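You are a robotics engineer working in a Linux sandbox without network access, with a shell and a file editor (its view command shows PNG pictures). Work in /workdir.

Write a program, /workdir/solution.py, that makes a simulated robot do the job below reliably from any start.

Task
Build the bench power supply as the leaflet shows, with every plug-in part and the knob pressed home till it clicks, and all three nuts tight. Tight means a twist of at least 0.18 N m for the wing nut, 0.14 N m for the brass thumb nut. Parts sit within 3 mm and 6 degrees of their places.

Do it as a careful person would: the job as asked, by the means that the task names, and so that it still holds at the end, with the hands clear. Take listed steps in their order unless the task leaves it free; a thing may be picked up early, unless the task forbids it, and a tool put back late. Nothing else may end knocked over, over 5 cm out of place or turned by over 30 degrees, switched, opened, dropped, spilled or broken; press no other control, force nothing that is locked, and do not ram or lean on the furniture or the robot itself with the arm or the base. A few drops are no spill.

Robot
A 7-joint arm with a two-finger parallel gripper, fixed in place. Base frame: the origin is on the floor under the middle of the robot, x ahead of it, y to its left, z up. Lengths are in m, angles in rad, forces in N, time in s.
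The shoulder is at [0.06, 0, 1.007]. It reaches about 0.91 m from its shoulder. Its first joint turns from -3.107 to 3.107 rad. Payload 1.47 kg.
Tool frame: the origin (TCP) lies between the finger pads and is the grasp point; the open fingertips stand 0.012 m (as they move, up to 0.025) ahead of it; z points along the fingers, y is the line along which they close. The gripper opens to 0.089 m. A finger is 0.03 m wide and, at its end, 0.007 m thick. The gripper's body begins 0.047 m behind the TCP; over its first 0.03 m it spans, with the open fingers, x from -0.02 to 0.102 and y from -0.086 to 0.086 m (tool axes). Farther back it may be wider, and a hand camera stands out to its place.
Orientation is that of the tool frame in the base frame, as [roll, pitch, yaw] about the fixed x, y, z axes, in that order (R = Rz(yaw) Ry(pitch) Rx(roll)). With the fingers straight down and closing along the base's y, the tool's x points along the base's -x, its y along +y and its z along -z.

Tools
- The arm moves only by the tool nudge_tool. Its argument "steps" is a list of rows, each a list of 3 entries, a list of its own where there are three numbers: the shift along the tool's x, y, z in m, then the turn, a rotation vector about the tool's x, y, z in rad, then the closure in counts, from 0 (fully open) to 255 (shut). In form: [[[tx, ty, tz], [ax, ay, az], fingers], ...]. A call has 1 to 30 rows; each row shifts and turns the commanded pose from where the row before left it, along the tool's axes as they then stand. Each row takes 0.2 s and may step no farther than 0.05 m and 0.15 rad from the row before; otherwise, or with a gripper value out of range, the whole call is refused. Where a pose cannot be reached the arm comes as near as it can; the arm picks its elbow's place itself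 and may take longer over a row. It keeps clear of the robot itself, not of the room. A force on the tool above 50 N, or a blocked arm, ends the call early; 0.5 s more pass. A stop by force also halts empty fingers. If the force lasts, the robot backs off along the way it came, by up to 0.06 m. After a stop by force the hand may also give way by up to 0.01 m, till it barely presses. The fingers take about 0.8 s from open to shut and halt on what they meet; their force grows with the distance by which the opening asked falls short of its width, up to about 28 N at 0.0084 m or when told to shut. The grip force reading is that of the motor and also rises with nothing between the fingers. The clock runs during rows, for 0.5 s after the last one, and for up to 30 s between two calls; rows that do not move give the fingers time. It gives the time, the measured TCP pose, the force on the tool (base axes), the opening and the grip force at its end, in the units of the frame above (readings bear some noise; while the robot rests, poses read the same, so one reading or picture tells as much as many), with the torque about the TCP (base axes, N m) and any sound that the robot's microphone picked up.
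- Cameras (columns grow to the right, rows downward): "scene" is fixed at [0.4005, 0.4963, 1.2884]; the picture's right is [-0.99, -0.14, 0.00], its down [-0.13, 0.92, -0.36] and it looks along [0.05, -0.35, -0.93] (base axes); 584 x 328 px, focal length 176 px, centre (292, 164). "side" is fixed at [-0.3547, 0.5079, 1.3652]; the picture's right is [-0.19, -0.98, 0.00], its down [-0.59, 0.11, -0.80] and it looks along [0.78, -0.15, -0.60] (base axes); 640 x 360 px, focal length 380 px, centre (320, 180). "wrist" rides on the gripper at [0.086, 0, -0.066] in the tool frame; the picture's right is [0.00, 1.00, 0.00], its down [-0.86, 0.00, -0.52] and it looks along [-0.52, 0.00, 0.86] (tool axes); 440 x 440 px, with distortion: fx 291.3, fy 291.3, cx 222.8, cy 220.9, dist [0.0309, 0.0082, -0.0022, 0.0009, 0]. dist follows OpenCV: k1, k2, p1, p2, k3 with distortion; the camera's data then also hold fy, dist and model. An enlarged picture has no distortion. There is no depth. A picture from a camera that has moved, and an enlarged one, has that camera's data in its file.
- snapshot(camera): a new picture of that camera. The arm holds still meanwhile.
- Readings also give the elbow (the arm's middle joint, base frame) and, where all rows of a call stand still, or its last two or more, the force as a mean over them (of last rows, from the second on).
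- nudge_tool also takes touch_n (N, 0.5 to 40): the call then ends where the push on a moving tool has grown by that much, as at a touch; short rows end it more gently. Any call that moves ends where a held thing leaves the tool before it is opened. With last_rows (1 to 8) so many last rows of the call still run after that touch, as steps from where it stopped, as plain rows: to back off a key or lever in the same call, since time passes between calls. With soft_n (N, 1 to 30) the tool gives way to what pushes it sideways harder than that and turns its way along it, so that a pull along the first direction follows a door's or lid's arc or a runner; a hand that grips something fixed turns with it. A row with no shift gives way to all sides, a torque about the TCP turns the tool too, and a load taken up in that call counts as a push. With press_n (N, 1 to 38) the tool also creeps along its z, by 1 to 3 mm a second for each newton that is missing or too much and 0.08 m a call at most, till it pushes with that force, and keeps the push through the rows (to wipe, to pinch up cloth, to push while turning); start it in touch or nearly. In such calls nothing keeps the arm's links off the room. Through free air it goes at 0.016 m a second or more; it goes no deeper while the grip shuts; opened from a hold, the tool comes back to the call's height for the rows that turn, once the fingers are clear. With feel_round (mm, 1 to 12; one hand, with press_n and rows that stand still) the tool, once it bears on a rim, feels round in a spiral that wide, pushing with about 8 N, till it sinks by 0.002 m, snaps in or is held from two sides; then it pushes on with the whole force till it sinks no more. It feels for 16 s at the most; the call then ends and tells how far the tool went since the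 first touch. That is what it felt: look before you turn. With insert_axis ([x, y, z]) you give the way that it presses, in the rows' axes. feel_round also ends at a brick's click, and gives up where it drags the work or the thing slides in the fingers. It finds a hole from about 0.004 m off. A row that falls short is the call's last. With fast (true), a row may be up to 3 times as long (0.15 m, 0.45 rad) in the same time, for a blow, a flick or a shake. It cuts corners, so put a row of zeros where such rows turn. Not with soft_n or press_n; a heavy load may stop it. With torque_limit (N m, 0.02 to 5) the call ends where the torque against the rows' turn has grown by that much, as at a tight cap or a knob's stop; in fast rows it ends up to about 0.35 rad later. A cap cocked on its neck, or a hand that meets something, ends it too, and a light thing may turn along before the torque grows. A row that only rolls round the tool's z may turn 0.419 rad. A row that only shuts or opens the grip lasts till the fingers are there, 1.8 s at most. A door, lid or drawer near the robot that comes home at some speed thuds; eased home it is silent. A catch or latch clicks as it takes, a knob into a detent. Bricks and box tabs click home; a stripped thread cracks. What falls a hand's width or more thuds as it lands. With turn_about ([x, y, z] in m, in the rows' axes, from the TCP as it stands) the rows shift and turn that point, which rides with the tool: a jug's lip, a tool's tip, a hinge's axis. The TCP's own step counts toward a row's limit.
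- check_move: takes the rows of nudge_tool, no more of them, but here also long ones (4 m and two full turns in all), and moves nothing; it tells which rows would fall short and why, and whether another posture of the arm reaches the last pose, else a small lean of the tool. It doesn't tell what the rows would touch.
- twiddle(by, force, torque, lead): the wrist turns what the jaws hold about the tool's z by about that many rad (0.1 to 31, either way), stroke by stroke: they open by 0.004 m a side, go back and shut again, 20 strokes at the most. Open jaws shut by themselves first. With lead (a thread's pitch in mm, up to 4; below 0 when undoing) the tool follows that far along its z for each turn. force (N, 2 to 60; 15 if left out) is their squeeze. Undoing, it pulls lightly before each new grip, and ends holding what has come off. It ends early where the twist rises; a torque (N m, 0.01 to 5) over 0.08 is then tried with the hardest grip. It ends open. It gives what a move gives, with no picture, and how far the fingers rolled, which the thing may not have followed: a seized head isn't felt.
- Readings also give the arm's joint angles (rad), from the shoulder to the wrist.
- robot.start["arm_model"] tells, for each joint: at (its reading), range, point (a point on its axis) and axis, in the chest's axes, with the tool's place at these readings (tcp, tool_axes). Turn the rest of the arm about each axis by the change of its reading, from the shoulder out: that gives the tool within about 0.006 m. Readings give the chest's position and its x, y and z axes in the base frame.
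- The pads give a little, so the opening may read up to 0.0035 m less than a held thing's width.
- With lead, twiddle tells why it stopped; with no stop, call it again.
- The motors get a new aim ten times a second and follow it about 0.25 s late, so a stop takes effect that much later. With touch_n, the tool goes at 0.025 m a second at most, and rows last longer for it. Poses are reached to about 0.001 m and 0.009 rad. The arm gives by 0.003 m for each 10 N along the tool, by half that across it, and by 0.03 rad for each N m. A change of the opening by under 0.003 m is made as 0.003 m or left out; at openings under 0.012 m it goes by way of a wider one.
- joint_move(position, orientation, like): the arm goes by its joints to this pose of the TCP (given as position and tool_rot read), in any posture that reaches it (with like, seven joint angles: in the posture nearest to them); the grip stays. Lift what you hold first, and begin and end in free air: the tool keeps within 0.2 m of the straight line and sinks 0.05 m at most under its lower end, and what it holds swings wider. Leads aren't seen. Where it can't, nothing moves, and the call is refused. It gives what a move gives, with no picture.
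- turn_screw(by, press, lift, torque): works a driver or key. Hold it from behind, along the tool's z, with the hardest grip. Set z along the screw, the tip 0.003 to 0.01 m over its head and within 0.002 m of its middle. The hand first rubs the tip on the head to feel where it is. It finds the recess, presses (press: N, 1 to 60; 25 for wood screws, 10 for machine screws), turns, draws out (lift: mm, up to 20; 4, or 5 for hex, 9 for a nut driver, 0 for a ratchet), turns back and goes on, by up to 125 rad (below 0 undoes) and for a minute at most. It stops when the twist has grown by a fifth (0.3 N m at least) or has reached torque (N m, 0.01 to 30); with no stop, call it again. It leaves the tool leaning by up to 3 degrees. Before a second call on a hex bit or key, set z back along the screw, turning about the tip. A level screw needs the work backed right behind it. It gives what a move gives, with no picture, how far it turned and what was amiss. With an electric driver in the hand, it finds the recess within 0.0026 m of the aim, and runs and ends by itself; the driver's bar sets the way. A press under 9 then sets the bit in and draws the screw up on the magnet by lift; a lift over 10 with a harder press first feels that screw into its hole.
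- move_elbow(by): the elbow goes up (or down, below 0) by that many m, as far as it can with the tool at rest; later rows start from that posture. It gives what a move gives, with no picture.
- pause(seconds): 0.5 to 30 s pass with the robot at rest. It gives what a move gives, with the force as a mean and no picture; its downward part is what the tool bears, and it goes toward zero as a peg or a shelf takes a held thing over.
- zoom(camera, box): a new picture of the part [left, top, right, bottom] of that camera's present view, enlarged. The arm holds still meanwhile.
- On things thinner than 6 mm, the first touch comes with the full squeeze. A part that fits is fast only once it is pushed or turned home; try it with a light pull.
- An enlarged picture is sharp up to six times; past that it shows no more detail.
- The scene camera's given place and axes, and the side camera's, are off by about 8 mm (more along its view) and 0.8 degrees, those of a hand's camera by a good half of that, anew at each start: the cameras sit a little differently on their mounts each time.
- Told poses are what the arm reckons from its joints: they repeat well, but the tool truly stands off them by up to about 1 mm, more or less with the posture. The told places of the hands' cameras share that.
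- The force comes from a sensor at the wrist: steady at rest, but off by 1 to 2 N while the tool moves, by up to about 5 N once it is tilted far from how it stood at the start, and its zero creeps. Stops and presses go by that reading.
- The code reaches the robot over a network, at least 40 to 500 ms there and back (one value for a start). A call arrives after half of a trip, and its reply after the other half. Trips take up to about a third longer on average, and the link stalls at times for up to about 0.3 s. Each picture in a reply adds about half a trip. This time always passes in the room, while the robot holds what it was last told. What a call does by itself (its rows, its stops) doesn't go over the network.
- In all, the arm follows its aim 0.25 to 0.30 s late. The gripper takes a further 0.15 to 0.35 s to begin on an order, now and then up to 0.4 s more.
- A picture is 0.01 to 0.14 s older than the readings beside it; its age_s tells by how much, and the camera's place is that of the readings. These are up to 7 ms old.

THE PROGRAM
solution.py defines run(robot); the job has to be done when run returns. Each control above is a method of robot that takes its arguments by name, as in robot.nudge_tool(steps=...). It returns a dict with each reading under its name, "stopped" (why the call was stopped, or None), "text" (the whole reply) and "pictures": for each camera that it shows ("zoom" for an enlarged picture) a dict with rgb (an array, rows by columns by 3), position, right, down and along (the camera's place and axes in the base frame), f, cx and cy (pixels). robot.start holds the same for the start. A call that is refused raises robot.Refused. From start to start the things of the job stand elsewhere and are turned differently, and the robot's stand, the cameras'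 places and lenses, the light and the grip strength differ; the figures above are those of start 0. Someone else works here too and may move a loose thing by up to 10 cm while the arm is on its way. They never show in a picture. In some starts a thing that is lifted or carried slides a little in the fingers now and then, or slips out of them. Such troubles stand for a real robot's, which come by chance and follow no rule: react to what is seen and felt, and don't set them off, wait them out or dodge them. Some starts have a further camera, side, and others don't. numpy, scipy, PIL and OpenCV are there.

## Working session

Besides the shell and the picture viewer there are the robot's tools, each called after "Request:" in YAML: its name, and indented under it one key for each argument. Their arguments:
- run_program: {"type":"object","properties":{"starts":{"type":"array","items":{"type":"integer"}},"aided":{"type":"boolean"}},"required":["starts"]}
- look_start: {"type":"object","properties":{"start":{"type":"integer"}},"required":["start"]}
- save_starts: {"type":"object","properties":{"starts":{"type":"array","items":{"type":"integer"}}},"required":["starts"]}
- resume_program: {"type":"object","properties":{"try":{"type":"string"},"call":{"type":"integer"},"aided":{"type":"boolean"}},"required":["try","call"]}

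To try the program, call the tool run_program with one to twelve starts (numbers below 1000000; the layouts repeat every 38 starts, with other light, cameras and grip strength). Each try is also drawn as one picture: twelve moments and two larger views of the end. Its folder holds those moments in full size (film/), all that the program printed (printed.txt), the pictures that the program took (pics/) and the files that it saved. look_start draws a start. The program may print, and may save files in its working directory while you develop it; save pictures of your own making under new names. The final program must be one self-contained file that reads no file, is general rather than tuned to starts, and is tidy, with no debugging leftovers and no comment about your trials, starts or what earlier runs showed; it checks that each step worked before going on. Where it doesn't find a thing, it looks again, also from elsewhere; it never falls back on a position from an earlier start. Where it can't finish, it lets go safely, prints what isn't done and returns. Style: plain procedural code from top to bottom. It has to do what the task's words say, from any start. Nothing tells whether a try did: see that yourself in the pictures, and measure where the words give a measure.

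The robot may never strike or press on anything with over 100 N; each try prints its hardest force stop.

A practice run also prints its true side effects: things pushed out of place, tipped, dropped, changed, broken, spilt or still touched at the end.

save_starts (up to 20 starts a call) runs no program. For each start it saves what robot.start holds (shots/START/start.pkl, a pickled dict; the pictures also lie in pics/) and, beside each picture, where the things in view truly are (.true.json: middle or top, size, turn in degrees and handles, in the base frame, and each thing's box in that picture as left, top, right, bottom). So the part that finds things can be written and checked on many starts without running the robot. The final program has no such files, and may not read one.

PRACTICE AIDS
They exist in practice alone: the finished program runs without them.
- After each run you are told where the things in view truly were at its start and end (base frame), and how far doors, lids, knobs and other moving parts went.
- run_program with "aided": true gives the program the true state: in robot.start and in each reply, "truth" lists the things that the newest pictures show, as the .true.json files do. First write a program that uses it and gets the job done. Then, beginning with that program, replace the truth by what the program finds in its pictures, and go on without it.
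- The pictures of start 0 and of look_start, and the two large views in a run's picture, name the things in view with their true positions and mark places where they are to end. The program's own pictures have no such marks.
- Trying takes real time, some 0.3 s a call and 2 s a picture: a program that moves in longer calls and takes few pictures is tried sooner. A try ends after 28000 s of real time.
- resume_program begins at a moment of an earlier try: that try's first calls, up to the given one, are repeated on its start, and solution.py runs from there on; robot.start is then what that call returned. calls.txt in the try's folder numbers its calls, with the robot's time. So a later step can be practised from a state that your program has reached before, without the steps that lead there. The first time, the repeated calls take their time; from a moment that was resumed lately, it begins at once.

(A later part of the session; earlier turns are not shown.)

```bash
cd /workdir && ls && wc -l src/*.py && cat build.sh
```

```text
build.sh
pics
runs
shots
solution.py
src
start0
tmp
   157 src/a_geom.py
   306 src/b_models.py
   161 src/c_edges.py
   343 src/d_find.py
   219 src/e_arm.py
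   252 src/f_look.py
   250 src/g_plan.py
   247 src/h_hand.py
   229 src/i_mount.py
   125 src/j_job.py
    69 src/y_debug.py
    21 src/z_arm.py
    51 src/z_dev.py
    38 src/z_exp.py
    18 src/z_main.py
    10 src/z_survey.py
  2496 total
#!/bin/bash
# build.sh MAIN [CHECKPOINT.pkl] : concatenates the sources, with src/MAIN.py as the last piece
cd /workdir; cat src/[a-x]_*.py src/y_debug.py > solution.py
if [ -n "$2" ]; then python -c "
import zlib,base64,sys,re
print('STATE =',repr(base64.b64encode(zlib.compress(open('$2','rb').read())).decode())); print('CALLS[0] =',int('$2'[-8:-4]))" >> solution.py; fi
cat src/$1.py >> solution.py
23:30 views keep only rgb + int8 tables (180 MB peak). hidden() rays ended beyond the eye (bug, fixed). Plate fit must not change z. drag() fallback added. off.py: loadc(run,call), callview(job,run,call), zooms().
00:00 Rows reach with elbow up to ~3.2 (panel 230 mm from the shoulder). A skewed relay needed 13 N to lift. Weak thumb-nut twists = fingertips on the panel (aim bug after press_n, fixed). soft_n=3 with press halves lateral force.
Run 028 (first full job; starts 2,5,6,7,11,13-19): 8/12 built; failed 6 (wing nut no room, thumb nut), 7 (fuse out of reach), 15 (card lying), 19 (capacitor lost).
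```

```bash
cd /workdir && cat src/i_mount.py src/j_job.py
```

```text
# ---------------------------------------------------------------- fitting the parts

# For each nut: the width gripped, the opening that clears it, the twist that it needs and the
# twist that it is given (N m), and the angle of the steps that draw it up.
NUTS = {'wing nut': (3.0, 42.0, 0.18, 0.29, 0.1), 'thumb nut': (19.8, 25.5, 0.14, 0.21, 0.3)}


def follow_plate(job, shape, pose):
    """How a fixed shape is seen to lie from here, against where it is thought to be. The plate
    creeps under pushes, so the bench frame takes up half of what is seen."""
    view, middle, screens = look(job), tool_pose(job)[:3, 3], solids_of(others(job))
    if job['held']:
        screens += moved(job['held']['shape']['solids'], tool_pose(job) @ job['in_hand'])

    def belief(other):
        error = other @ inverse(pose)
        return np.r_[(apply(error, middle) - middle) * 0.5, rotation_vector(error) * (1000, 1000, 100)]

    shifts = lattice(*[np.arange(-12, 13) * 0.5] * 2, [0])
    scores = scan_edges(shape, [pose], shifts, view, screens)[0]
    starts = (pose, shifted(pose, shifts[scores.argmax()]))
    fits = [fit_edges(shape, start, [view], (1.5, 1.0, 0.8, 0.7), screens, belief) for start in starts]
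    confirmed, length, found = max(((*edge_support(shape, fit, [view], screens), fit) for fit in fits),
                                   key=lambda rated: rated[0])
    error = found @ inverse(pose)
    debug('  local', np.round(apply(error, middle) - middle, 2), np.round(np.degrees(rotation_vector(error)), 2), round(confirmed), round(length))
    debug_shot('local', view, shape, found, screens)
    if confirmed < max(40, 0.45 * length):
        return frame()
    half = frame(middle, turn(UP, np.degrees(rotation_vector(error)[2]) / 2)) @ frame(-middle)
    half = shifted(half, (apply(error, middle) - middle) * (0.5, 0.5, 0))
    move_frame(job, half)
    return inverse(half) @ error


def press(job, force, rows=6, **options):
    """Pushes down and eases off again. Under load the arm skids outward; it is aimed against that."""
    inward = unit((shoulder(job) - tool_pose(job)[:3, 3]) * [1, 1, 0])
    way = (job['aim'][:3, :3].T @ unit(0.2 * inward * (force > 12) - UP)).tolist()
    nudge(job, still(job, rows), press_n=force, insert_axis=way, **options)
    debug_rep(job, 'press %s %s' % (force, options))
    nudge(job, still(job, 5), press_n=2, insert_axis=way)
    debug_rep(job, 'ease')


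def lower_in(job, move, entry, slack):
    """Lowers the held part to within slack of the goal of the move; it meets its stud, socket or
    holder at entry above that goal. Where it stands on the rim it is felt in, or aimed anew."""
    part, holding = move['part'], move['purpose'] == 'hold'
    first = entry - (0 if holding else part['shape']['corners'][:, 2].min())
    for attempt in range(3):
        go(job, raised(move['pose'] @ inverse(job['in_hand']), first + 12), height_maps(job))
        check_hold(job)
        end, drop = end_of(job, move)
        end = follow_plate(job, *((job['holders'], frame()) if holding else (job['sockets'], job['board']))) @ end
        travel(job, raised(end, first + 8))
        short, _ = creep(job, end, UP, (first + 4, max(entry + 2, drop + 3), drop or -2.5))
        depth = max(slack, drop + min(slack, 2.5))
        if depth < short < entry + 0.5:
            short, _ = creep(job, end, UP, (drop or -2.5,), 8.0)
        if depth < short < entry + 3.5:
            press(job, 9, feel_round=2.0 + attempt)
        *aside, short = (tool_pose(job) - end)[:3, 3]
        debug('  in', attempt, round(short, 2), 'drop', drop, np.round(aside, 2))
        if short <= depth and np.linalg.norm(aside) < 5:
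            return
        creep(job, raised(job['aim'], max(first + 4 - short, 3)), -UP, (0,), 12.0)
        if job['slid'] and attempt:
            break
    raise Setback(f'the {part["name"]} does not go into its place')


def put_in_holder(job, move):
    lower_in(job, move, 6.0, 1.8)
    release(job, move['gaps'][1])
    move['part']['pose'][2, 3] = move['pose'][2, 3]


def mount(job, move):
    """Brings the held part onto its stud or into its socket; a plug is pressed home at once."""
    part, clicks = move['part'], job['clicks']
    if part['fixing'] == 'screw':
        lower_in(job, dict(move, pose=raised(move['pose'], -2.5)), 2.5, 1.7)
        if (move['pose'] - tool_pose(job) @ job['in_hand'])[2, 3] > 5.5 and not job['slid']:
            raise Setback(f'the {part["name"]} slid down its stud and caught no thread')
    else:
        lower_in(job, move, part['entry'], part['shape']['slack'] if part['fixing'] == 'plug' else 2.5)
    for options in (dict(soft_n=3), dict(feel_round=2.0)):
        if part['fixing'] == 'plug' and move['drop'] == 0 and job['clicks'] == clicks:
            press(job, 23, **options)
    release(job, move['gaps'][1])
    part.update(placed=True, done=part['fixing'] == 'plug' and job['clicks'] > clicks)
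    part['pose'] = seated_pose(job, part, part['pose'], part['fixing'] == 'screw')


def seated_pose(job, part, pose, keep_height=False):
    """The part's pose on its seat that is nearest to this pose."""
    seat = job['board'] @ part['seat']
    if keep_height:
        seat[2, 3] = pose[2, 3]
    if part['shape']['spins'] and part['shape']['symmetry']:
        return seat @ frame(axes=turn(UP, np.degrees(np.arctan2(pose[1, 0], pose[0, 0]))))
    return max(spun(part['shape'], seat), key=lambda like: like[:3, 0] @ pose[:3, 0])


def stand_over(job, part, height, gap, yaws):
    """Brings the fingers, pointing down and this far apart, over the part's axis, turned to it by
    one of the yaws; gives the tool's pose with their tips at the height on the part."""
    maps, job['gap'] = height_maps(job, part), gap
    tools = np.array([part['pose'] @ frame(UP * (height + tip_depth(gap)), turn(UP, yaw) @ DOWN) for yaw in yaws])
    risks = np.minimum(crowding(maps, tools, gap, 1.0), 1) - 0.02 * tools[:, :3, 0] @ tool_pose(job)[:3, 0]
    for tool in tools[np.argsort(risks)]:
        if posture(job, tool) is not None:
            go(job, raised(tool, part['shape']['corners'][:, 2].max() - height + 10), height_maps(job))
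            return follow_plate(job, job['sockets'], job['board']) @ tool
    raise Setback(f'the {part["name"]} is out of reach')


def push_home(job, part):
    """Presses a plug that stands in its socket with the shut fingertips, till it clicks."""
    clicks = job['clicks']
    tool = stand_over(job, part, part['shape']['corners'][:, 2].max(), 0.0, (0, 90, 180, 270))
    if not creep(job, tool, UP, (6, -3))[1]:
        raise Setback(f'the {part["name"]} is not felt in its socket')
    for force in (26, 36):
        if job['clicks'] == clicks:
            press(job, force)
    high = (tool_pose(job) - tool)[2, 3]
    debug('  pushed', round(high, 2), job['clicks'] - clicks)
    travel(job, raised(tool, 15), stride=8.0)
    if job['clicks'] == clicks and not -1.2 < high < 0.7:
        part.update(pose=raised(part['pose'], high), placed=False)
        raise Setback(f'the {part["name"]} did not click; it stands {high:.1f} mm high')


def roll(job, angle, lift=0.0, **options):
    count = int(abs(angle) / 0.4) + 1
    row = [[0, 0, -lift / count / 1000], [0, 0, angle / count], counts(job['gap'])]
    return nudge(job, [row] * count, **options)


def grip_nut(job, part):
    """Shuts the fingers on the nut; gives the twist that was read with nothing in them."""
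    width, idle = NUTS[part['name']][0], job['reply']['wrist_torque'][2]
    gap = set_gap(job, 0.0)
    if not max(width - 4.5, 1) < gap < width + 3:
        raise Setback(f'the fingers closed to {gap:.0f} mm on the {part["name"]}')
    return idle


def tighten(job, part):
    """Runs a nut down its stud, a turn to a stroke, and then draws it up by small steps. The fingers
    follow the wings down; a thumb nut is always taken from just above the panel."""
    width, clear, needed, wanted, step = NUTS[part['name']]
    winged, rise = part['shape']['symmetry'] > 0, (part['pose'] - job['board'] @ part['seat'])[2, 3]
    tool = stand_over(job, part, 10 if winged else 3.5 - rise, clear, range(0, 360, 180 if winged else 30))
    tool = raised(tool, tip_depth(width) - tip_depth(clear))
    if creep(job, tool, UP, (4, 0), 3.0)[0] > 3:
        raise Setback(f'a finger met something at the {part["name"]}')
    idle, twists, turned = [grip_nut(job, part)], [0.0] * 3, 0.0
    in_hand = inverse(tool_pose(job)) @ part['pose']
    while sorted(twists)[-2] < wanted and turned < 75 and len(twists) < 30:
        room = job['reply']["joints allow a turn about the tool's z of"][0] - 0.25
        if room < 0.4:
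            set_gap(job, clear)
            mend_aim(job)
            roll(job, -2 * np.pi, 0.0 if winged else (tool - job['aim'])[2, 3])
            idle.append(grip_nut(job, part))
        elif max(twists[-4:]) > 0.05:
            roll(job, step)
            twists.append(job['reply']['wrist_torque'][2] - np.mean(idle))
        else:
            turned += room
            if roll(job, room, press_n=2, torque_limit=0.11):
                twists.append(0.11)
        debug_rep(job, 'turn %.1f' % turned)
        part['pose'] = seated_pose(job, part, tool_pose(job) @ in_hand, True)
    set_gap(job, clear)
    travel(job, raised(tool_pose(job), 25), stride=8.0)
    reached = sorted(twists)[-2]
    debug('  twists', np.array(twists), np.array(idle), round(reached, 3))
    if reached < needed + 0.04:
        raise Setback(f'the {part["name"]} took a twist of only {reached:.2f} N m')
    part['pose'] = seated_pose(job, part, part['pose'])


def seen_on_seat(job, part, views):
    """What merit() makes of the part on its stud or in its socket, if the views show it there."""
    shape, screens = part['shape'], moved(SOCKETS, job['board']) + solids_of(others(job, part))
    if not views:
        return None
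    seats = spun(shape, job['board'] @ part['seat'])[:12 if shape['spins'] and shape['symmetry'] else 1]
    seats = seats if part['pose'] is None else [seated_pose(job, part, part['pose'])]
    rises = lattice([0], [0], np.arange(-1.5, part['entry'], 0.4))
    scores = sum(scan_edges(shape, seats, rises, view, near(screens, seats[0][:3, 3], 60)) for view in views)
    i, j = np.unravel_index((scores * (1 - 0.01 * rises[:, 2])).argmax(), scores.shape)
    start = shifted(seats[i], rises[j])

    def guided(pose):
        return np.r_[(pose - start)[:3, 3] * (2, 2, 0.5), level(pose) / 30]

    pose = fit_edges(shape, start, views, (1.2, 0.8, 0.6), screens, guided)
    expect_others(job, part, views)
    found = merit(shape, pose, views, screens)
    debug_found('seat', job, part, found, views, start)
    debug('  rise', round(pose[2, 3] - seats[0][2, 3], 2))
    return found if found['edges'] > (0.5 if found['colour'] > -0.3 else 0.63) else None


def confirm(job, part):
    """Checks by eye that the part lies on its seat, from more sides if there is doubt."""
    seat = job['board'] @ part['seat']
    middle, radius = apply(seat, part['shape']['middle']), part['shape']['radius']
    views = []
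    for bearing in (None, 90, -90):
        if bearing is None:
            travel(job, raised(job['aim'], 25))
        else:
            go_to_see(job, middle, 150 + radius, bearing, 35, height_maps(job))
        views.append(look(job, middle, radius + 12))
        found = seen_on_seat(job, part, views)
        if found and abs(found['pose'][2, 3] - seat[2, 3]) < 2:
            return
    if not found:
        raise Setback(f'the {part["name"]} is not seen on its seat')
    part.update(pose=found['pose'], placed=part['fixing'] == 'screw')
    raise Setback(f'the {part["name"]} stands {part["pose"][2, 3] - seat[2, 3]:.0f} mm above its seat')


# ---------------------------------------------------------------- the job

PATIENCE = 8


def review(job, views):
    """Finds the loose parts in the views anew, as any of them may have been moved."""
    for part in job['parts']:
        shown = [] if part['pose'] is None or part['placed'] else seeing(views, middle_of(part))
        if len(shown) > 1:
            expect_others(job, part, shown)
            found = rate(job, part, part['pose'], shown, False)
            if not convincing(job, part, found, 0.55):
                found = find_part(job, part, views, middle_of(part)[:2] - 120, middle_of(part)[:2] + 120)
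                debug_found('review', job, part, found, views)
                if convincing(job, part, found, 0.55):
                    note_pose(job, part, found['pose'])
    job['felt'] = []


def search(job, part):
    """Looks for a part round the place where it was last, then all over the desk from more sides."""
    last, seat = part['last'], part['seat'][:3, 3]
    bearings = np.roll([(-90, 90), (0, 180), (-135, 45), (-45, 135)], -part['searches'], 0)
    part.update(searches=part['searches'] + 1, sought=True)
    nearby = [np.clip(last * (1, 1, 0), (-330, 40, 0), (520, 170, 0))]
    for number, (zones, sides) in enumerate(zip([nearby, ZONES, FAR_ZONES, FAR_ZONES], bearings)):
        views = [view for middle in zones for view in survey_views(job, middle, sides)]
        on_seat = np.linalg.norm((last - seat)[:2]) < 30 and seen_on_seat(job, part, seeing(views, seat))
        finds = [find_part(job, part, views, *bounds) for bounds in ((last[:2] - 50, last[:2] + 50), DESK)]
        for f in finds: debug_found('search', job, part, f, views)
        finds = [found for found in finds if convincing(job, part, found, 0.58 - 0.045 * number)]
        found = max(finds, key=lambda found: found['total'], default=None)
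        if on_seat and (not found or on_seat['total'] > 0.8 * found['total']):
            part.update(pose=on_seat['pose'], placed=True)
        elif found:
            note_pose(job, part, found['pose'])
        if part['pose'] is not None:
            return review(job, views)
    raise Setback(f'the {part["name"]} is nowhere to be seen')


def rise_clear(job):
    """Lifts the hand straight up, gently at first, till nothing is near it."""
    job['aim'] = tool_pose(job)
    rise = np.clip(15 - headroom(height_maps(job)[9.0], job['aim'], hand_points(job)), 15, 90)
    if creep(job, raised(job['aim'], rise), -UP, (0,), 12.0)[1]:
        raise Setback('the hand is held back')


def let_go(job):
    """After a setback: puts down what is held and gets the open hand clear."""
    part = job['held']
    if part:
        try:
            rise_clear(job)
            put_aside(job)
        except Setback as setback:
            debug('SETBACK in let_go', setback)
            if job['held']:
                job['held'] = None
                lose(part, apply(tool_pose(job) @ job['in_hand'], part['shape']['middle']))
    gap = job['reply']['finger_gap'] * 1000
    if job['gap'] < max(gap - 1, 1):
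        set_gap(job, gap + 6)
    rise_clear(job)


def next_step(job, part):
    """Does the next thing that the part needs. Any part that is lost is sought first."""
    lost = [p for p in job['parts'] if p['pose'] is None and (p is part or not p['sought'])]
    if lost:
        search(job, lost[0])
    elif not part['placed']:
        move = approach(job, part)
        if move['purpose'] == 'drag':
            return drag(job, move)
        take(job, move)
        move['part']['shifts'] += move['purpose'] == 'shift'
        move['part']['failed'].append(move['end'][:3, :3])
        {'mount': mount, 'hold': put_in_holder}.get(move['purpose'], set_down)(job, move)
        move['part']['failed'].pop()
    else:
        try:
            for step in {'plug': [push_home], 'screw': [tighten, confirm], 'slide': [confirm]}[part['fixing']]:
                step(job, part)
        except Setback:
            if part['placed']:
                lose(part, middle_of(part))
            raise
        part['done'] = True


def fit(job, part):
    """Takes a part through all its steps, and starts anew from what is seen after each setback."""
    setbacks, upset, job['floor'] = 0, False, floor_of(job)
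    for _ in range(30):
        try:
            if upset:
                let_go(job)
            next_step(job, part)
            upset = False
        except (Setback, job['robot'].Refused, ValueError) as setback:
            debug('SETBACK', part['name'], setback, '' if isinstance(setback, Setback) else 'CRASH ' + __import__('traceback').format_exc()); debug_save(job, 'setback')
            print(f'{part["name"]}: {setback}')
            setbacks, upset = setbacks + 1, True
        if part['done']:
            debug_save(job, part['name'])
            return
        if setbacks == PATIENCE:
            break
    raise Setback(f'the {part["name"]} could not be fitted')


def finish(job):
    """Lets go, lifts the hand well clear and tells what is not done."""
    try:
        let_go(job)
        travel(job, raised(job['aim'], 60))
    except Setback as setback:
        print(f'While drawing back: {setback}')
    missing = [part['name'] for part in job['parts'] if not part['done']]
    print('Not done: ' + ', '.join(missing) if missing else 'The power supply is built.')
```

```bash
cd /workdir && cat src/e_arm.py src/g_plan.py
```

```text
# ---------------------------------------------------------------- the arm

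class Setback(Exception):
    """A step did not work; the message says what was seen or felt."""


class NoWay(Setback):
    """The arm cannot get to a pose."""


def arm_model(start):
    model, chest = start['arm_model'], np.array(start['chest position'])
    return dict(at=np.array(model['at']), range=np.array(model['range']),
                points=(np.array(model['point']) + chest) * 1000, axes=unit(model['axis']),
                tool=told_pose(start))


def told_pose(reply):
    return frame(np.array(reply['position']) * 1000,
                 Rotation.from_euler('xyz', reply['tool_rot']).as_matrix())


def tool_pose(job):
    return inverse(job['bench']) @ job['tool']


def shoulder(job):
    return apply(inverse(job['bench']), job['arm']['points'][0])


def forward(job, angles):
    """The tool's pose and each joint's point and axis, in the bench frame."""
    arm, pose = job['arm'], inverse(job['bench'])
    turns = Rotation.from_rotvec(arm['axes'] * (angles - arm['at'])[:, None]).as_matrix()
    points, axes = np.zeros((7, 3)), np.zeros((7, 3))
    for i, (point, rotation) in enumerate(zip(arm['points'], turns)):
        points[i], axes[i] = apply(pose, point), pose[:3, :3] @ arm['axes'][i]
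        pose = pose @ frame(point - rotation @ point, rotation)
    return pose @ arm['tool'], points, axes


def posture(job, pose, spare=0.15, fold=3.14):
    """Joint angles for the pose with the elbow up and clear of the room, or None. The elbow folds
    no further than this, and keeps some angle to spare when stretched, as does the last joint."""
    x, y = apply(job['bench'], pose[:3, 3] - 250 * pose[:3, 2])[:2] - job['arm']['points'][0, :2]
    angles = np.array([np.arctan2(y, x), 0.0, 0.0, 1.7, 0.0, 1.2, 0.0])
    low, high = job['arm']['range'].T + [[0.08], [-0.08]]
    low[[3, 4, 6]], high[[3, 4, 6]] = (0.35 + spare, -2.2, -9), (fold, 2.2, 9)
    now = forward(job, angles)[0]
    relative = now[:3, :3].T @ swing(pose[:3, 2], now[:3, 2]) @ pose[:3, :3]
    angles[6] = np.arctan2(relative[1, 0], relative[0, 0])
    for _ in range(30):
        now, points, axes = forward(job, angles)
        error = np.r_[(pose - now)[:3, 3] / 300, rotation_vector(pose[:3, :3] @ now[:3, :3].T)]
        if np.linalg.norm(error) < 1e-3:
            angles[6] = (angles[6] + np.pi) % (2 * np.pi) - np.pi
            links = np.vstack([np.linspace(points[3], points[5], 6), points[6]])
            clear = (links[:, 2] - 60 > height_at(job['skyline'], links)).all()
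            return angles if clear and abs(angles[6]) < 2.93 - spare else None
        slopes = np.vstack([np.cross(axes, now[:3, 3] - points).T / 300, axes.T]) * [1, 1, 0.3, 1, 1, 1, 1]
        step = slopes.T @ np.linalg.solve(slopes @ slopes.T + 3e-4 * np.eye(6), error)
        step[2] *= 0.3
        angles = np.clip(angles + step * min(1.0, 0.5 / np.abs(step).max()), low, high)
    return None


def counts(gap):
    return int(np.clip(round(255 * (1 - gap / OPEN)), 0, 255))


def rows_through(job, poses, stride, sweep=0.14):
    rows, last = [], job['aim']
    for pose in poses:
        shift, spin = (pose - last)[:3, 3], rotation_vector(last[:3, :3].T @ pose[:3, :3])
        count = int(max(np.linalg.norm(shift) / stride, np.linalg.norm(spin) / sweep)) + 1
        for k in range(count):
            axes = last[:3, :3] @ Rotation.from_rotvec(spin * k / count).as_matrix()
            rows.append([(axes.T @ shift / count / 1000).tolist(), (spin / count).tolist(),
                         counts(job['gap'])])
        last = pose
    return rows


def listen(job, reply):
    """Takes in the readings, counts the clicks, and notices if the held part has left the fingers."""
    part = job['held']
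    job.update(reply=reply, tool=shifted(told_pose(reply), job['offset']))
    job['clicks'] += any(line.startswith('heard') and ('snap' in line or 'click' in line)
                         for line in reply['text'].splitlines())
    if part and ('left the tool' in (reply['stopped'] or '')
                 or reply['finger_gap'] * 1000 < job['move']['width'] / 2):
        lose(part, apply(tool_pose(job) @ job['in_hand'], part['shape']['middle']))
        job.update(held=None, aim=tool_pose(job))
        raise Setback(f'the {part["name"]} slipped out of the fingers')


def nudge(job, rows, **options):
    """Runs the rows and keeps track of the commanded pose; gives the reason for a stop, or None."""
    for first in range(0, len(rows), 30):
        start = job['aim']
        listen(job, job['robot'].nudge_tool(steps=rows[first:first + 30], **options))
        for shift, spin, _ in rows[first:first + 30]:
            job['aim'] = job['aim'] @ twist(np.r_[np.multiply(shift, 1000), spin])
        if job['reply']['stopped'] or 'press_n' in options:
            way = UP if 'press_n' in options else unit((inverse(start) @ job['aim'])[:3, 3])
            way = job['aim'][:3, :3] @ options.get('insert_axis', way)
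            job['aim'] = shifted(job['aim'], way * ((tool_pose(job) - job['aim'])[:3, 3] @ way))
            mend_aim(job, 0.0 if 'now the measured' in (job['reply']['stopped'] or '') else 2.0)
            return job['reply']['stopped']
    return None


def mend_aim(job, play=0.65):
    """The motors follow the aim in steps of 1 mm along the base's axes and of half a degree. Where
    the tool is further from the aim than that explains, the aim is brought nearer to it."""
    axes, error = job['bench'][:3, :3], inverse(job['aim']) @ tool_pose(job)
    shift, spin = axes @ (tool_pose(job) - job['aim'])[:3, 3], rotation_vector(error)
    shift = np.where(np.abs(shift) > play, shift - 0.4 * play * np.sign(shift), 0)
    spin *= max(0, 1 - 0.005 / np.linalg.norm(spin)) if np.linalg.norm(spin) > 0.0075 else 0
    job['aim'] = shifted(job['aim'], shift @ axes) @ twist(np.r_[0, 0, 0, spin])


def still(job, count=1):
    return [[[0, 0, 0], [0, 0, 0], counts(job['gap'])]] * count


def travel(job, *poses, stride=40.0):
    """Straight moves through free air, which have to arrive."""
    stopped = nudge(job, rows_through(job, poses, stride) + still(job))
    if stopped:
        raise Setback(f'the move was stopped: {stopped}')
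    mend_aim(job, 1.2)
    if np.linalg.norm((tool_pose(job) - poses[-1])[:3, 3]) > 12:
        raise Setback('the arm fell short of its aim')


def set_gap(job, gap):
    """Opens or shuts the fingers; gives the opening that they come to."""
    job['gap'] = gap
    nudge(job, still(job, 2))
    return job['reply']['finger_gap'] * 1000


def swing_to(job, pose, angles):
    """A move by the joints, high over the bench; gives whether the arm found a way."""
    told = shifted(job['bench'] @ pose, -job['offset'])
    try:
        reply = job['robot'].joint_move(
            position=(told[:3, 3] / 1000).tolist(), like=angles.tolist(),
            orientation=Rotation.from_matrix(told[:3, :3]).as_euler('xyz').tolist())
    except job['robot'].Refused:
        debug('REFUSED', angles, job['reply']['joint angles'])
        return False
    listen(job, reply)
    job['aim'] = tool_pose(job) if reply['stopped'] else pose
    if reply['stopped']:
        raise Setback(f'the move was stopped: {reply["stopped"]}')
    return True


def hand_points(job):
    gap = job['reply']['finger_gap'] * 1000
    points = [finger_points(gap, gap), BODY_POINTS]
    if job['held']:
        points.append(apply(job['in_hand'], job['held']['shape']['edges'][::4, :3]))
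    return np.vstack(points)


def ways_to(job, goal, angles):
    """Tool poses from here to the goal: as the joints swing, in a straight line, and densely on that line."""
    start, now = job['aim'], np.array(job['reply']['joint angles'])
    count = int(max(np.linalg.norm((goal - start)[:2, 3]) / 36, np.abs(angles - now).sum() / 0.3,
                    np.abs(angles - now).max() / 0.13)) + 2
    arc = np.array([forward(job, between)[0] for between in np.linspace(now, angles, count)])
    line = arc.copy()
    line[:, :3, 3] = np.linspace(start[:3, 3], goal[:3, 3], count)
    line[0], line[-1] = start, goal
    return arc, line, np.array([shifted(a, (b - a)[:3, 3] * share)
                                for a, b in zip(line, line[1:]) for share in (0, 0.33, 0.67, 1)])


def glide(job, goal, angles, maps):
    """Goes to the pose on a straight, low line, if the arm can; gives whether it did."""
    _, line, dense = ways_to(job, goal, angles)
    room = headroom(maps[9.0], dense, hand_points(job))
    if room.min() < 10:
        line[:, 2, 3] = (dense[:, 2, 3] + 14 - room).max()
    line[1:-1, 2, 3] = np.maximum(line[1:-1, 2, 3], line[[0, -1], 2, 3].min())
    rows = rows_through(job, line[::-1][::len(line) // 14 + 1][::-1], 1000.0, 3.0)
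    if 'would fall short' in job['robot'].check_move(steps=rows):
        return False
    for leg in ([line[0]], line[1:], [goal]):
        if len(leg) > 1 or abs((leg[0] - job['aim'])[2, 3]) > 1:
            travel(job, *leg)
    return True


def go(job, goal, maps):
    """Up, across and down to a pose. A load is carried low if it can be. Where the arm finds no
    way by its joints, it swings part of the way and does the rest in a line."""
    angles, now = posture(job, goal, 0.0), np.array(job['reply']['joint angles'])
    if angles is None:
        raise NoWay('the pose is out of reach')
    if (job['held'] or np.abs(angles - now).max() < 0.25) and glide(job, goal, angles, maps):
        return
    arc, _, dense = ways_to(job, goal, angles)
    lift = max(0.0, 45 - headroom(maps[9.0], np.concatenate([arc, dense]), hand_points(job)).min())
    if lift > 0:
        travel(job, raised(job['aim'], lift))
    if swing_to(job, raised(goal, lift), angles):
        return travel(job, goal) if lift > 0 else None
    for share in (0.8, 0.5):
        part_way = now + (angles - now) * share
        if swing_to(job, raised(forward(job, part_way)[0], lift), part_way):
            break
    if not glide(job, goal, angles, maps):
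        raise NoWay('the arm finds no way to the pose')


# ---------------------------------------------------------------- choosing a move
# A move is one grasp that takes a part from where it is to a goal; risks add up, 0.1 is small.

STRAIGHT, SLIGHT, STEEP = (0,), (-28, -14, 14, 28), (-60, -52, -45, -37, -30, 30, 37, 45, 52, 60)
SLACKS = np.array([3.5, 1.8])
STRAINS = np.array([0.2, 0.25, 0.15, 0.3])
HOVER = 95.0
DOWN = turn((0, 1, 0), 180)


def spun(shape, pose):
    """The poses, turned about the part's axis, that are as good as this one."""
    step = 15 if shape['spins'] else 360 // shape['symmetry']
    return [pose @ frame(axes=turn(UP, angle)) for angle in range(0, 360, step)]


def rest_of(part):
    """The axis of the part that points up, and the like poses of the part that have it so."""
    shape, pose = part['shape'], part['pose']
    flip = frame(shape['middle'], turn((0, 1, 0), 180)) @ frame(-shape['middle'])
    if shape['reversible'] and pose[2, 2] < 0:
        pose = pose @ flip
    if shape['spins'] and abs(pose[2, 2]) < 0.7:
        pose = pose @ frame(axes=turn(UP, -np.degrees(np.arctan2(pose[2, 0], pose[2, 1]))))
    side = np.abs(pose[2, :3]).argmax()
    up = np.eye(3)[side] * np.sign(pose[2, side])
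    if side == 2:
        return up, spun(shape, pose) if shape['symmetry'] == 0 else [pose]
    return up, [pose, pose @ flip] if shape['reversible'] else [pose]


def grasps(shape, up, leans):
    """For each orientation of the hand: the width, tool poses in the part's frame, their risks."""
    for number, (axis, width, low, high, breadth, *at) in enumerate(shape['grips']):
        closing = np.eye(3)['xyz'.index(axis)]
        centre = np.r_[at or (0, 0), (low + high) / 2]
        extent = np.array([breadth, breadth, (high - low) / 2]) * (1 - closing)
        face = lattice(*[np.linspace(-e, e, 25)[1::2] if e else [0] for e in extent])
        size = 2 * np.linalg.norm(extent)
        for lean in leans if abs(closing @ up) < 0.5 else ():
            ahead = turn(closing, lean) @ -up
            for side in (closing,) if abs(up[2]) and not shape['symmetry'] else (closing, -closing):
                axes = np.array([np.cross(side, ahead), side, ahead]).T
                local, reach = face @ axes, np.abs(ahead) @ extent
                tips = lattice(np.arange(-18, 19, 3), [0], np.arange(-reach, reach + 4, 1 + reach / 20))
                inset = np.minimum(14.5 - np.abs(local[:, 0] - tips[:, :1]), tips[:, 2:] - 1 - local[:, 2])
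                hold = size * np.clip(inset / 1.5, 0, 1).mean(1) ** (1 / np.count_nonzero(extent))
                slipping = np.exp(-hold / min(4.5, size / 4))
                risks = slipping + 0.01 * min(number ** 3, 10) + (2e-4 if lean in STEEP else 1e-3) * tips[:, 0] ** 2
                places = tips - UP * tip_depth(width)
                body = (shape['edges'][:, :3] - centre) @ axes
                wide = body[np.abs(body[:, 1]) > width / 2 + 1.5]
                clear = ((np.abs(wide[:, 0] - tips[:, :1]) > 15) | (wide[:, 2] > tips[:, 2:] - 0.5)).all(1)
                clear &= body[:, 2].min() - places[:, 2] > -42
                good = clear & (risks < 0.4) & (np.abs(slipping - np.roll(slipping, 1)) > 5e-4)
                if good.any():
                    yield width, np.array([frame(centre + axes @ p, axes) for p in places[good]]), risks[good]


def crowding(maps, poses, width, slack):
    """The risk, at each tool pose, that the hand meets something."""
    fingers, shape, poses = finger_points(width, width + 2 * slack), poses.shape[:-2], poses.reshape(-1, 4, 4)
    room = headroom(maps[MARGINS[0]], poses, fingers[fingers[:, 2] > fingers[:, 2].max() - 0.1][::3])
    room[room > 0] = headroom(maps[9.0], poses[room > 0], BODY_POINTS) - 5
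    room[room > 0] = headroom(maps[MARGINS[0]], poses[room > 0], fingers)
    free = room > 0
    if free.any():
        room[free] = np.max([np.minimum(m, 2 * headroom(maps[m], poses[free], fingers)) for m in MARGINS], 0)
    return np.where(room > 0.5, np.exp(-np.abs(room) / 0.8) + 0.035 * (SLACKS[0] - slack), np.inf).reshape(shape)


def strain(job, tool, known):
    """The risk that the arm does not get to the pose from above: with its elbow folded, or with
    its wrist nearly straight or turned far round. Known keeps the answers."""
    key = (*np.round(tool[:3, :3].ravel() * 20), *np.round(tool[:3, 3] / 25))
    if key not in known:
        postures = [posture(job, raised(tool, height), fold=3.1) for height in (0, 18, 50, HOVER)]
        known[key] = np.inf
        if all(angles is not None for angles in postures):
            most, least = np.abs(postures).max(0), np.abs(postures).min(0)
            known[key] = np.maximum([most[2] - 0.5, most[3] - 2.6, most[4] - 1.5, 0.45 - least[5]], 0) @ STRAINS
    return known[key]


def moves_to(job, part, maps, goals, leans):
    """The moves to any of the goals (pose, risk, drop and purpose of each), reach aside."""
    shape, (up, starts) = part['shape'], rest_of(part)
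    ends = np.array([raised(goal['pose'], goal['drop']) for goal in goals])
    normal = starts[0][:3, :3] @ up
    way_in = [frame(normal * (h + shape['dig'])) for h in ((0, 7, 15, 25) if normal[2] < 0.995 else (0,))]
    hand, options = tool_pose(job)[:3, :3], []
    for width, tools, risks in grasps(shape, up, leans):
        usable = np.flatnonzero(ends[:, 2, :3] @ tools[0][:3, 2] < -0.47)
        if len(usable) == 0:
            continue
        taking = np.array(starts)[:, None] @ tools
        first = np.array([np.max([crowding(maps, way @ taking, width, slack) for way in way_in], 0)
                          for slack in SLACKS])
        open_to = np.flatnonzero(np.isfinite(first).any((0, 1)))
        if len(open_to):
            leaving = ends[usable, None] @ tools[open_to]
            last = np.array([crowding(maps, leaving, width, slack) for slack in SLACKS])
            blind = headroom(maps[MARGINS[0]], taking[:, None, open_to], SIGHT_POINTS) < 0
            total = first.min(0)[:, None, open_to] + last.min(0) + risks[open_to] + 0.1 * blind
            for i, j in np.argwhere(np.isfinite(total).any(2)):
                k, goal = total[i, j].argmin(), goals[usable[j]]
                tool = taking[i, open_to[k]]
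                turning = sum(3 - np.trace(tool[:3, :3].T @ other) for other in (hand, hand, leaving[j, k, :3, :3]))
                tried = sum(np.sum(pose[:3, :3] * axes) > 2.85
                            for axes in part['failed'] for pose in (tool, leaving[j, k]))
                options.append(dict(
                    goal, part=part, width=width, normal=normal, tool=tool, end=leaving[j, k],
                    pose=goal['pose'] @ inverse(starts[i]) @ part['pose'],
                    risk=total[i, j, k] + goal['risk'] + 0.002 * turning + 0.06 * (leans != STRAIGHT) + 0.05 * tried,
                    gaps=width + 2 * SLACKS[[first[:, i, open_to[k]].argmin(), last[:, j, k].argmin()]]))
    return options


def free_spots(job, part, maps, count=4):
    """Places on the bare plate, clear of other things and handy for the arm, with their room."""
    heights = maps[MARGINS[0]]
    room = np.minimum(cv2.distanceTransform((heights < 0.5).astype('u1'), cv2.DIST_L2, 5),
                      2 * cv2.distanceTransform((heights > -0.5).astype('u1'), cv2.DIST_L2, 5))
    places = lattice(np.arange(-390, 390, 6), np.arange(-40, 260, 6), [0])
    room = height_at(room, places)
    reach = np.linalg.norm((places - shoulder(job))[:, :2], axis=1)
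    worth = (np.minimum(room, 55) - 0.03 * np.linalg.norm(places - middle_of(part), axis=1)
             - 0.2 * np.maximum(np.abs(reach - 500) - 130, 0))
    spots = []
    for _ in range(count):
        best = worth.argmax()
        spots.append((places[best], room[best]))
        worth[np.linalg.norm(places - places[best], axis=1) < 70] = -np.inf
    return spots


def resting_goals(job, part, maps, rests, purpose, risk):
    """Goals on the bare plate, with the part turned by one of the rests."""
    shape, goals = part['shape'], []
    for rest in rests:
        points = (shape['corners'] - shape['middle']) @ rest.T
        radius, height = np.linalg.norm(points[:, :2], axis=1).max(), np.ptp(points[:, 2])
        drops = (0.0, 3.0, 5.5) if height < 0.9 * 2 * radius else (0.0,)
        for place, room in free_spots(job, part, maps):
            outward = np.degrees(np.arctan2(*(place - shoulder(job))[1::-1]))
            goals += [dict(pose=frame(place - UP * points[:, 2].min(), turn(UP, outward + yaw) @ rest)
                           @ frame(-shape['middle']), drop=drop, purpose=purpose, name=(*place, yaw),
                           risk=risk + 0.01 * drop + np.exp((radius + 4 - room) / 5))
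                      for yaw in range(0, 360, 45) for drop in drops if room > radius + 4]
    return goals


def holder_goals(part, maps):
    """Goals in the part's holders, where these are free."""
    shape = part['shape']
    return [dict(pose=pose, drop=drop, purpose='hold', risk=0.12 + 0.012 * drop)
            for x, y in shape['holders'] for pose in spun(shape, frame((x, y, 8))) for drop in (0.0, 2.0)
            if headroom(maps[3.0], pose, shape['body']) > -0.5]


def onward_goals(job, part, maps):
    """Goals that bring the part nearer to being mounted, each lot with the hand's leans for it."""
    shape, up = part['shape'], rest_of(part)[0]
    drops, lift = ((0.0,), part['entry']) if part['fixing'] == 'screw' else ((0.0, 2.0, 4.0), 0)
    seats = [dict(pose=raised(pose, lift), drop=drop, purpose='mount', risk=0.012 * drop + 0.1 * (up[2] < 0.5))
             for pose in spun(shape, job['board'] @ part['seat']) for drop in drops]
    if up[2] > 0.5:
        return [(seats, STRAIGHT), (seats if part['fixing'] != 'screw' else [], SLIGHT)]
    if up[2] < -0.5:
        return [(resting_goals(job, part, maps, resting_turns(shape)[2:4], 'turn', 0.0), STEEP)]
    if shape['holders']:
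        return [(seats + holder_goals(part, maps), STEEP)]
    return [(resting_goals(job, part, maps, [np.eye(3)], 'turn', 0.0), STEEP)]


def least_risky(job, part, maps, lots):
    """The best move to the goals; each lot is tried only if those before it gave no good one."""
    best, known = dict(risk=np.inf), {}
    for goals, leans in lots:
        if goals and best['risk'] > (0.4 if leans == STEEP else 0.17):
            for move in sorted(moves_to(job, part, maps, goals, leans), key=lambda m: m['risk']):
                for key in ('tool', 'end'):
                    if move['risk'] < best['risk'] - 0.01:
                        move['risk'] += strain(job, move[key], known)
                best = move if move['risk'] < best['risk'] - 0.01 else best
    return best


def onward_move(job, part, maps):
    return least_risky(job, part, maps, onward_goals(job, part, maps))


def shifting_move(job, part, maps, tried=()):
    """The best move that puts the part on a free spot with the same side up."""
    goals = resting_goals(job, part, maps, [swing(rest_of(part)[0] + 1e-9, UP)], 'shift', 0.1 + 0.1 * part['shifts'])
    goals = [goal for goal in goals if goal['name'] not in tried]
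    return least_risky(job, part, maps, [(goals, STRAIGHT), (goals, SLIGHT), (goals, STEEP)])


def dragging_move(job, part, maps):
    """A move that drags the part by its top, with the shut fingertips, to where it has more room."""
    points = apply(part['pose'], part['shape']['hull'])
    heights, foot = maps[MARGINS[0]], height_at(job['ground'], middle_of(part))
    room = cv2.distanceTransform((np.abs(heights - foot) < 0.5).astype('u1'), cv2.DIST_L2, 5)
    top = points[points[:, 2] > points[:, 2].max() - 1].mean(0) + UP * tip_depth(0)
    ways = [np.linspace(0, turn(UP, angle) @ (20, 0, 0), 6) for angle in range(0, 360, 20)]
    gains = [np.minimum(height_at(room, points + way[-1]), 20).mean()
             - np.minimum(height_at(room, points), 20).mean() for way in ways]
    for i in np.argsort(gains)[::-1]:
        clear = headroom(heights, [frame(shift) for shift in ways[i][1:]], points).min() > -1.5
        for yaw in range(0, 360, 30) if clear and gains[i] > 2 else ():
            tools = np.array([frame(top + shift, turn(UP, yaw) @ DOWN) for shift in ways[i]])
            if crowding(maps, raised(tools, -1.0), 0.0, 0.5).max() < 0.5 and strain(job, tools[0], {}) < 1:
                return dict(part=part, purpose='drag', risk=0.8, tool=tools[0], end=tools[-1], normal=UP, width=0.0,
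                            gaps=(0.0, 0.0), drop=0.0, pose=shifted(part['pose'], ways[i][-1]))
    return dict(risk=np.inf)


def own_move(job, part):
    """The best move of the part itself: onward, or else to a spot from where it can go onward."""
    maps = height_maps(job, part)
    best, tried = onward_move(job, part, maps), []
    while best['risk'] > 0.4 and len(tried) < 6:
        move = shifting_move(job, part, maps, tried)
        if move['risk'] >= best['risk']:
            break
        tried.append(move['name'])
        after = onward_move(job, dict(part, pose=move['pose']), maps)['risk']
        best = min(best, dict(move, risk=move['risk'] + max(after - 0.2, 0)), key=lambda m: m['risk'])
    return best


def choose_move(job, part):
    """The next move for a part: its own, else one of a neighbour that clears its way, else a drag."""
    best = own_move(job, part)
    neighbours = sorted((p for p in others(job, part) if p['pose'] is not None and not p['placed']),
                        key=lambda p: np.linalg.norm(middle_of(p) - middle_of(part)) - p['shape']['radius'])
    for other in neighbours[:3]:
        move = shifting_move(job, other, height_maps(job, other)) if best['risk'] > 0.55 else best
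        if move['risk'] < best['risk']:
            trial = dict(job, parts=[dict(p, pose=move['pose']) if p is other else p for p in job['parts']])
            best = min(best, dict(move, risk=move['risk'] + own_move(trial, part)['risk']), key=lambda m: m['risk'])
    if best['risk'] > 0.8:
        best = min(best, dragging_move(job, part, height_maps(job, part)), key=lambda m: m['risk'])
    if not np.isfinite(best['risk']):
        lose(part, middle_of(part))
        raise Setback('there is no room to take hold of it')
    return best
```

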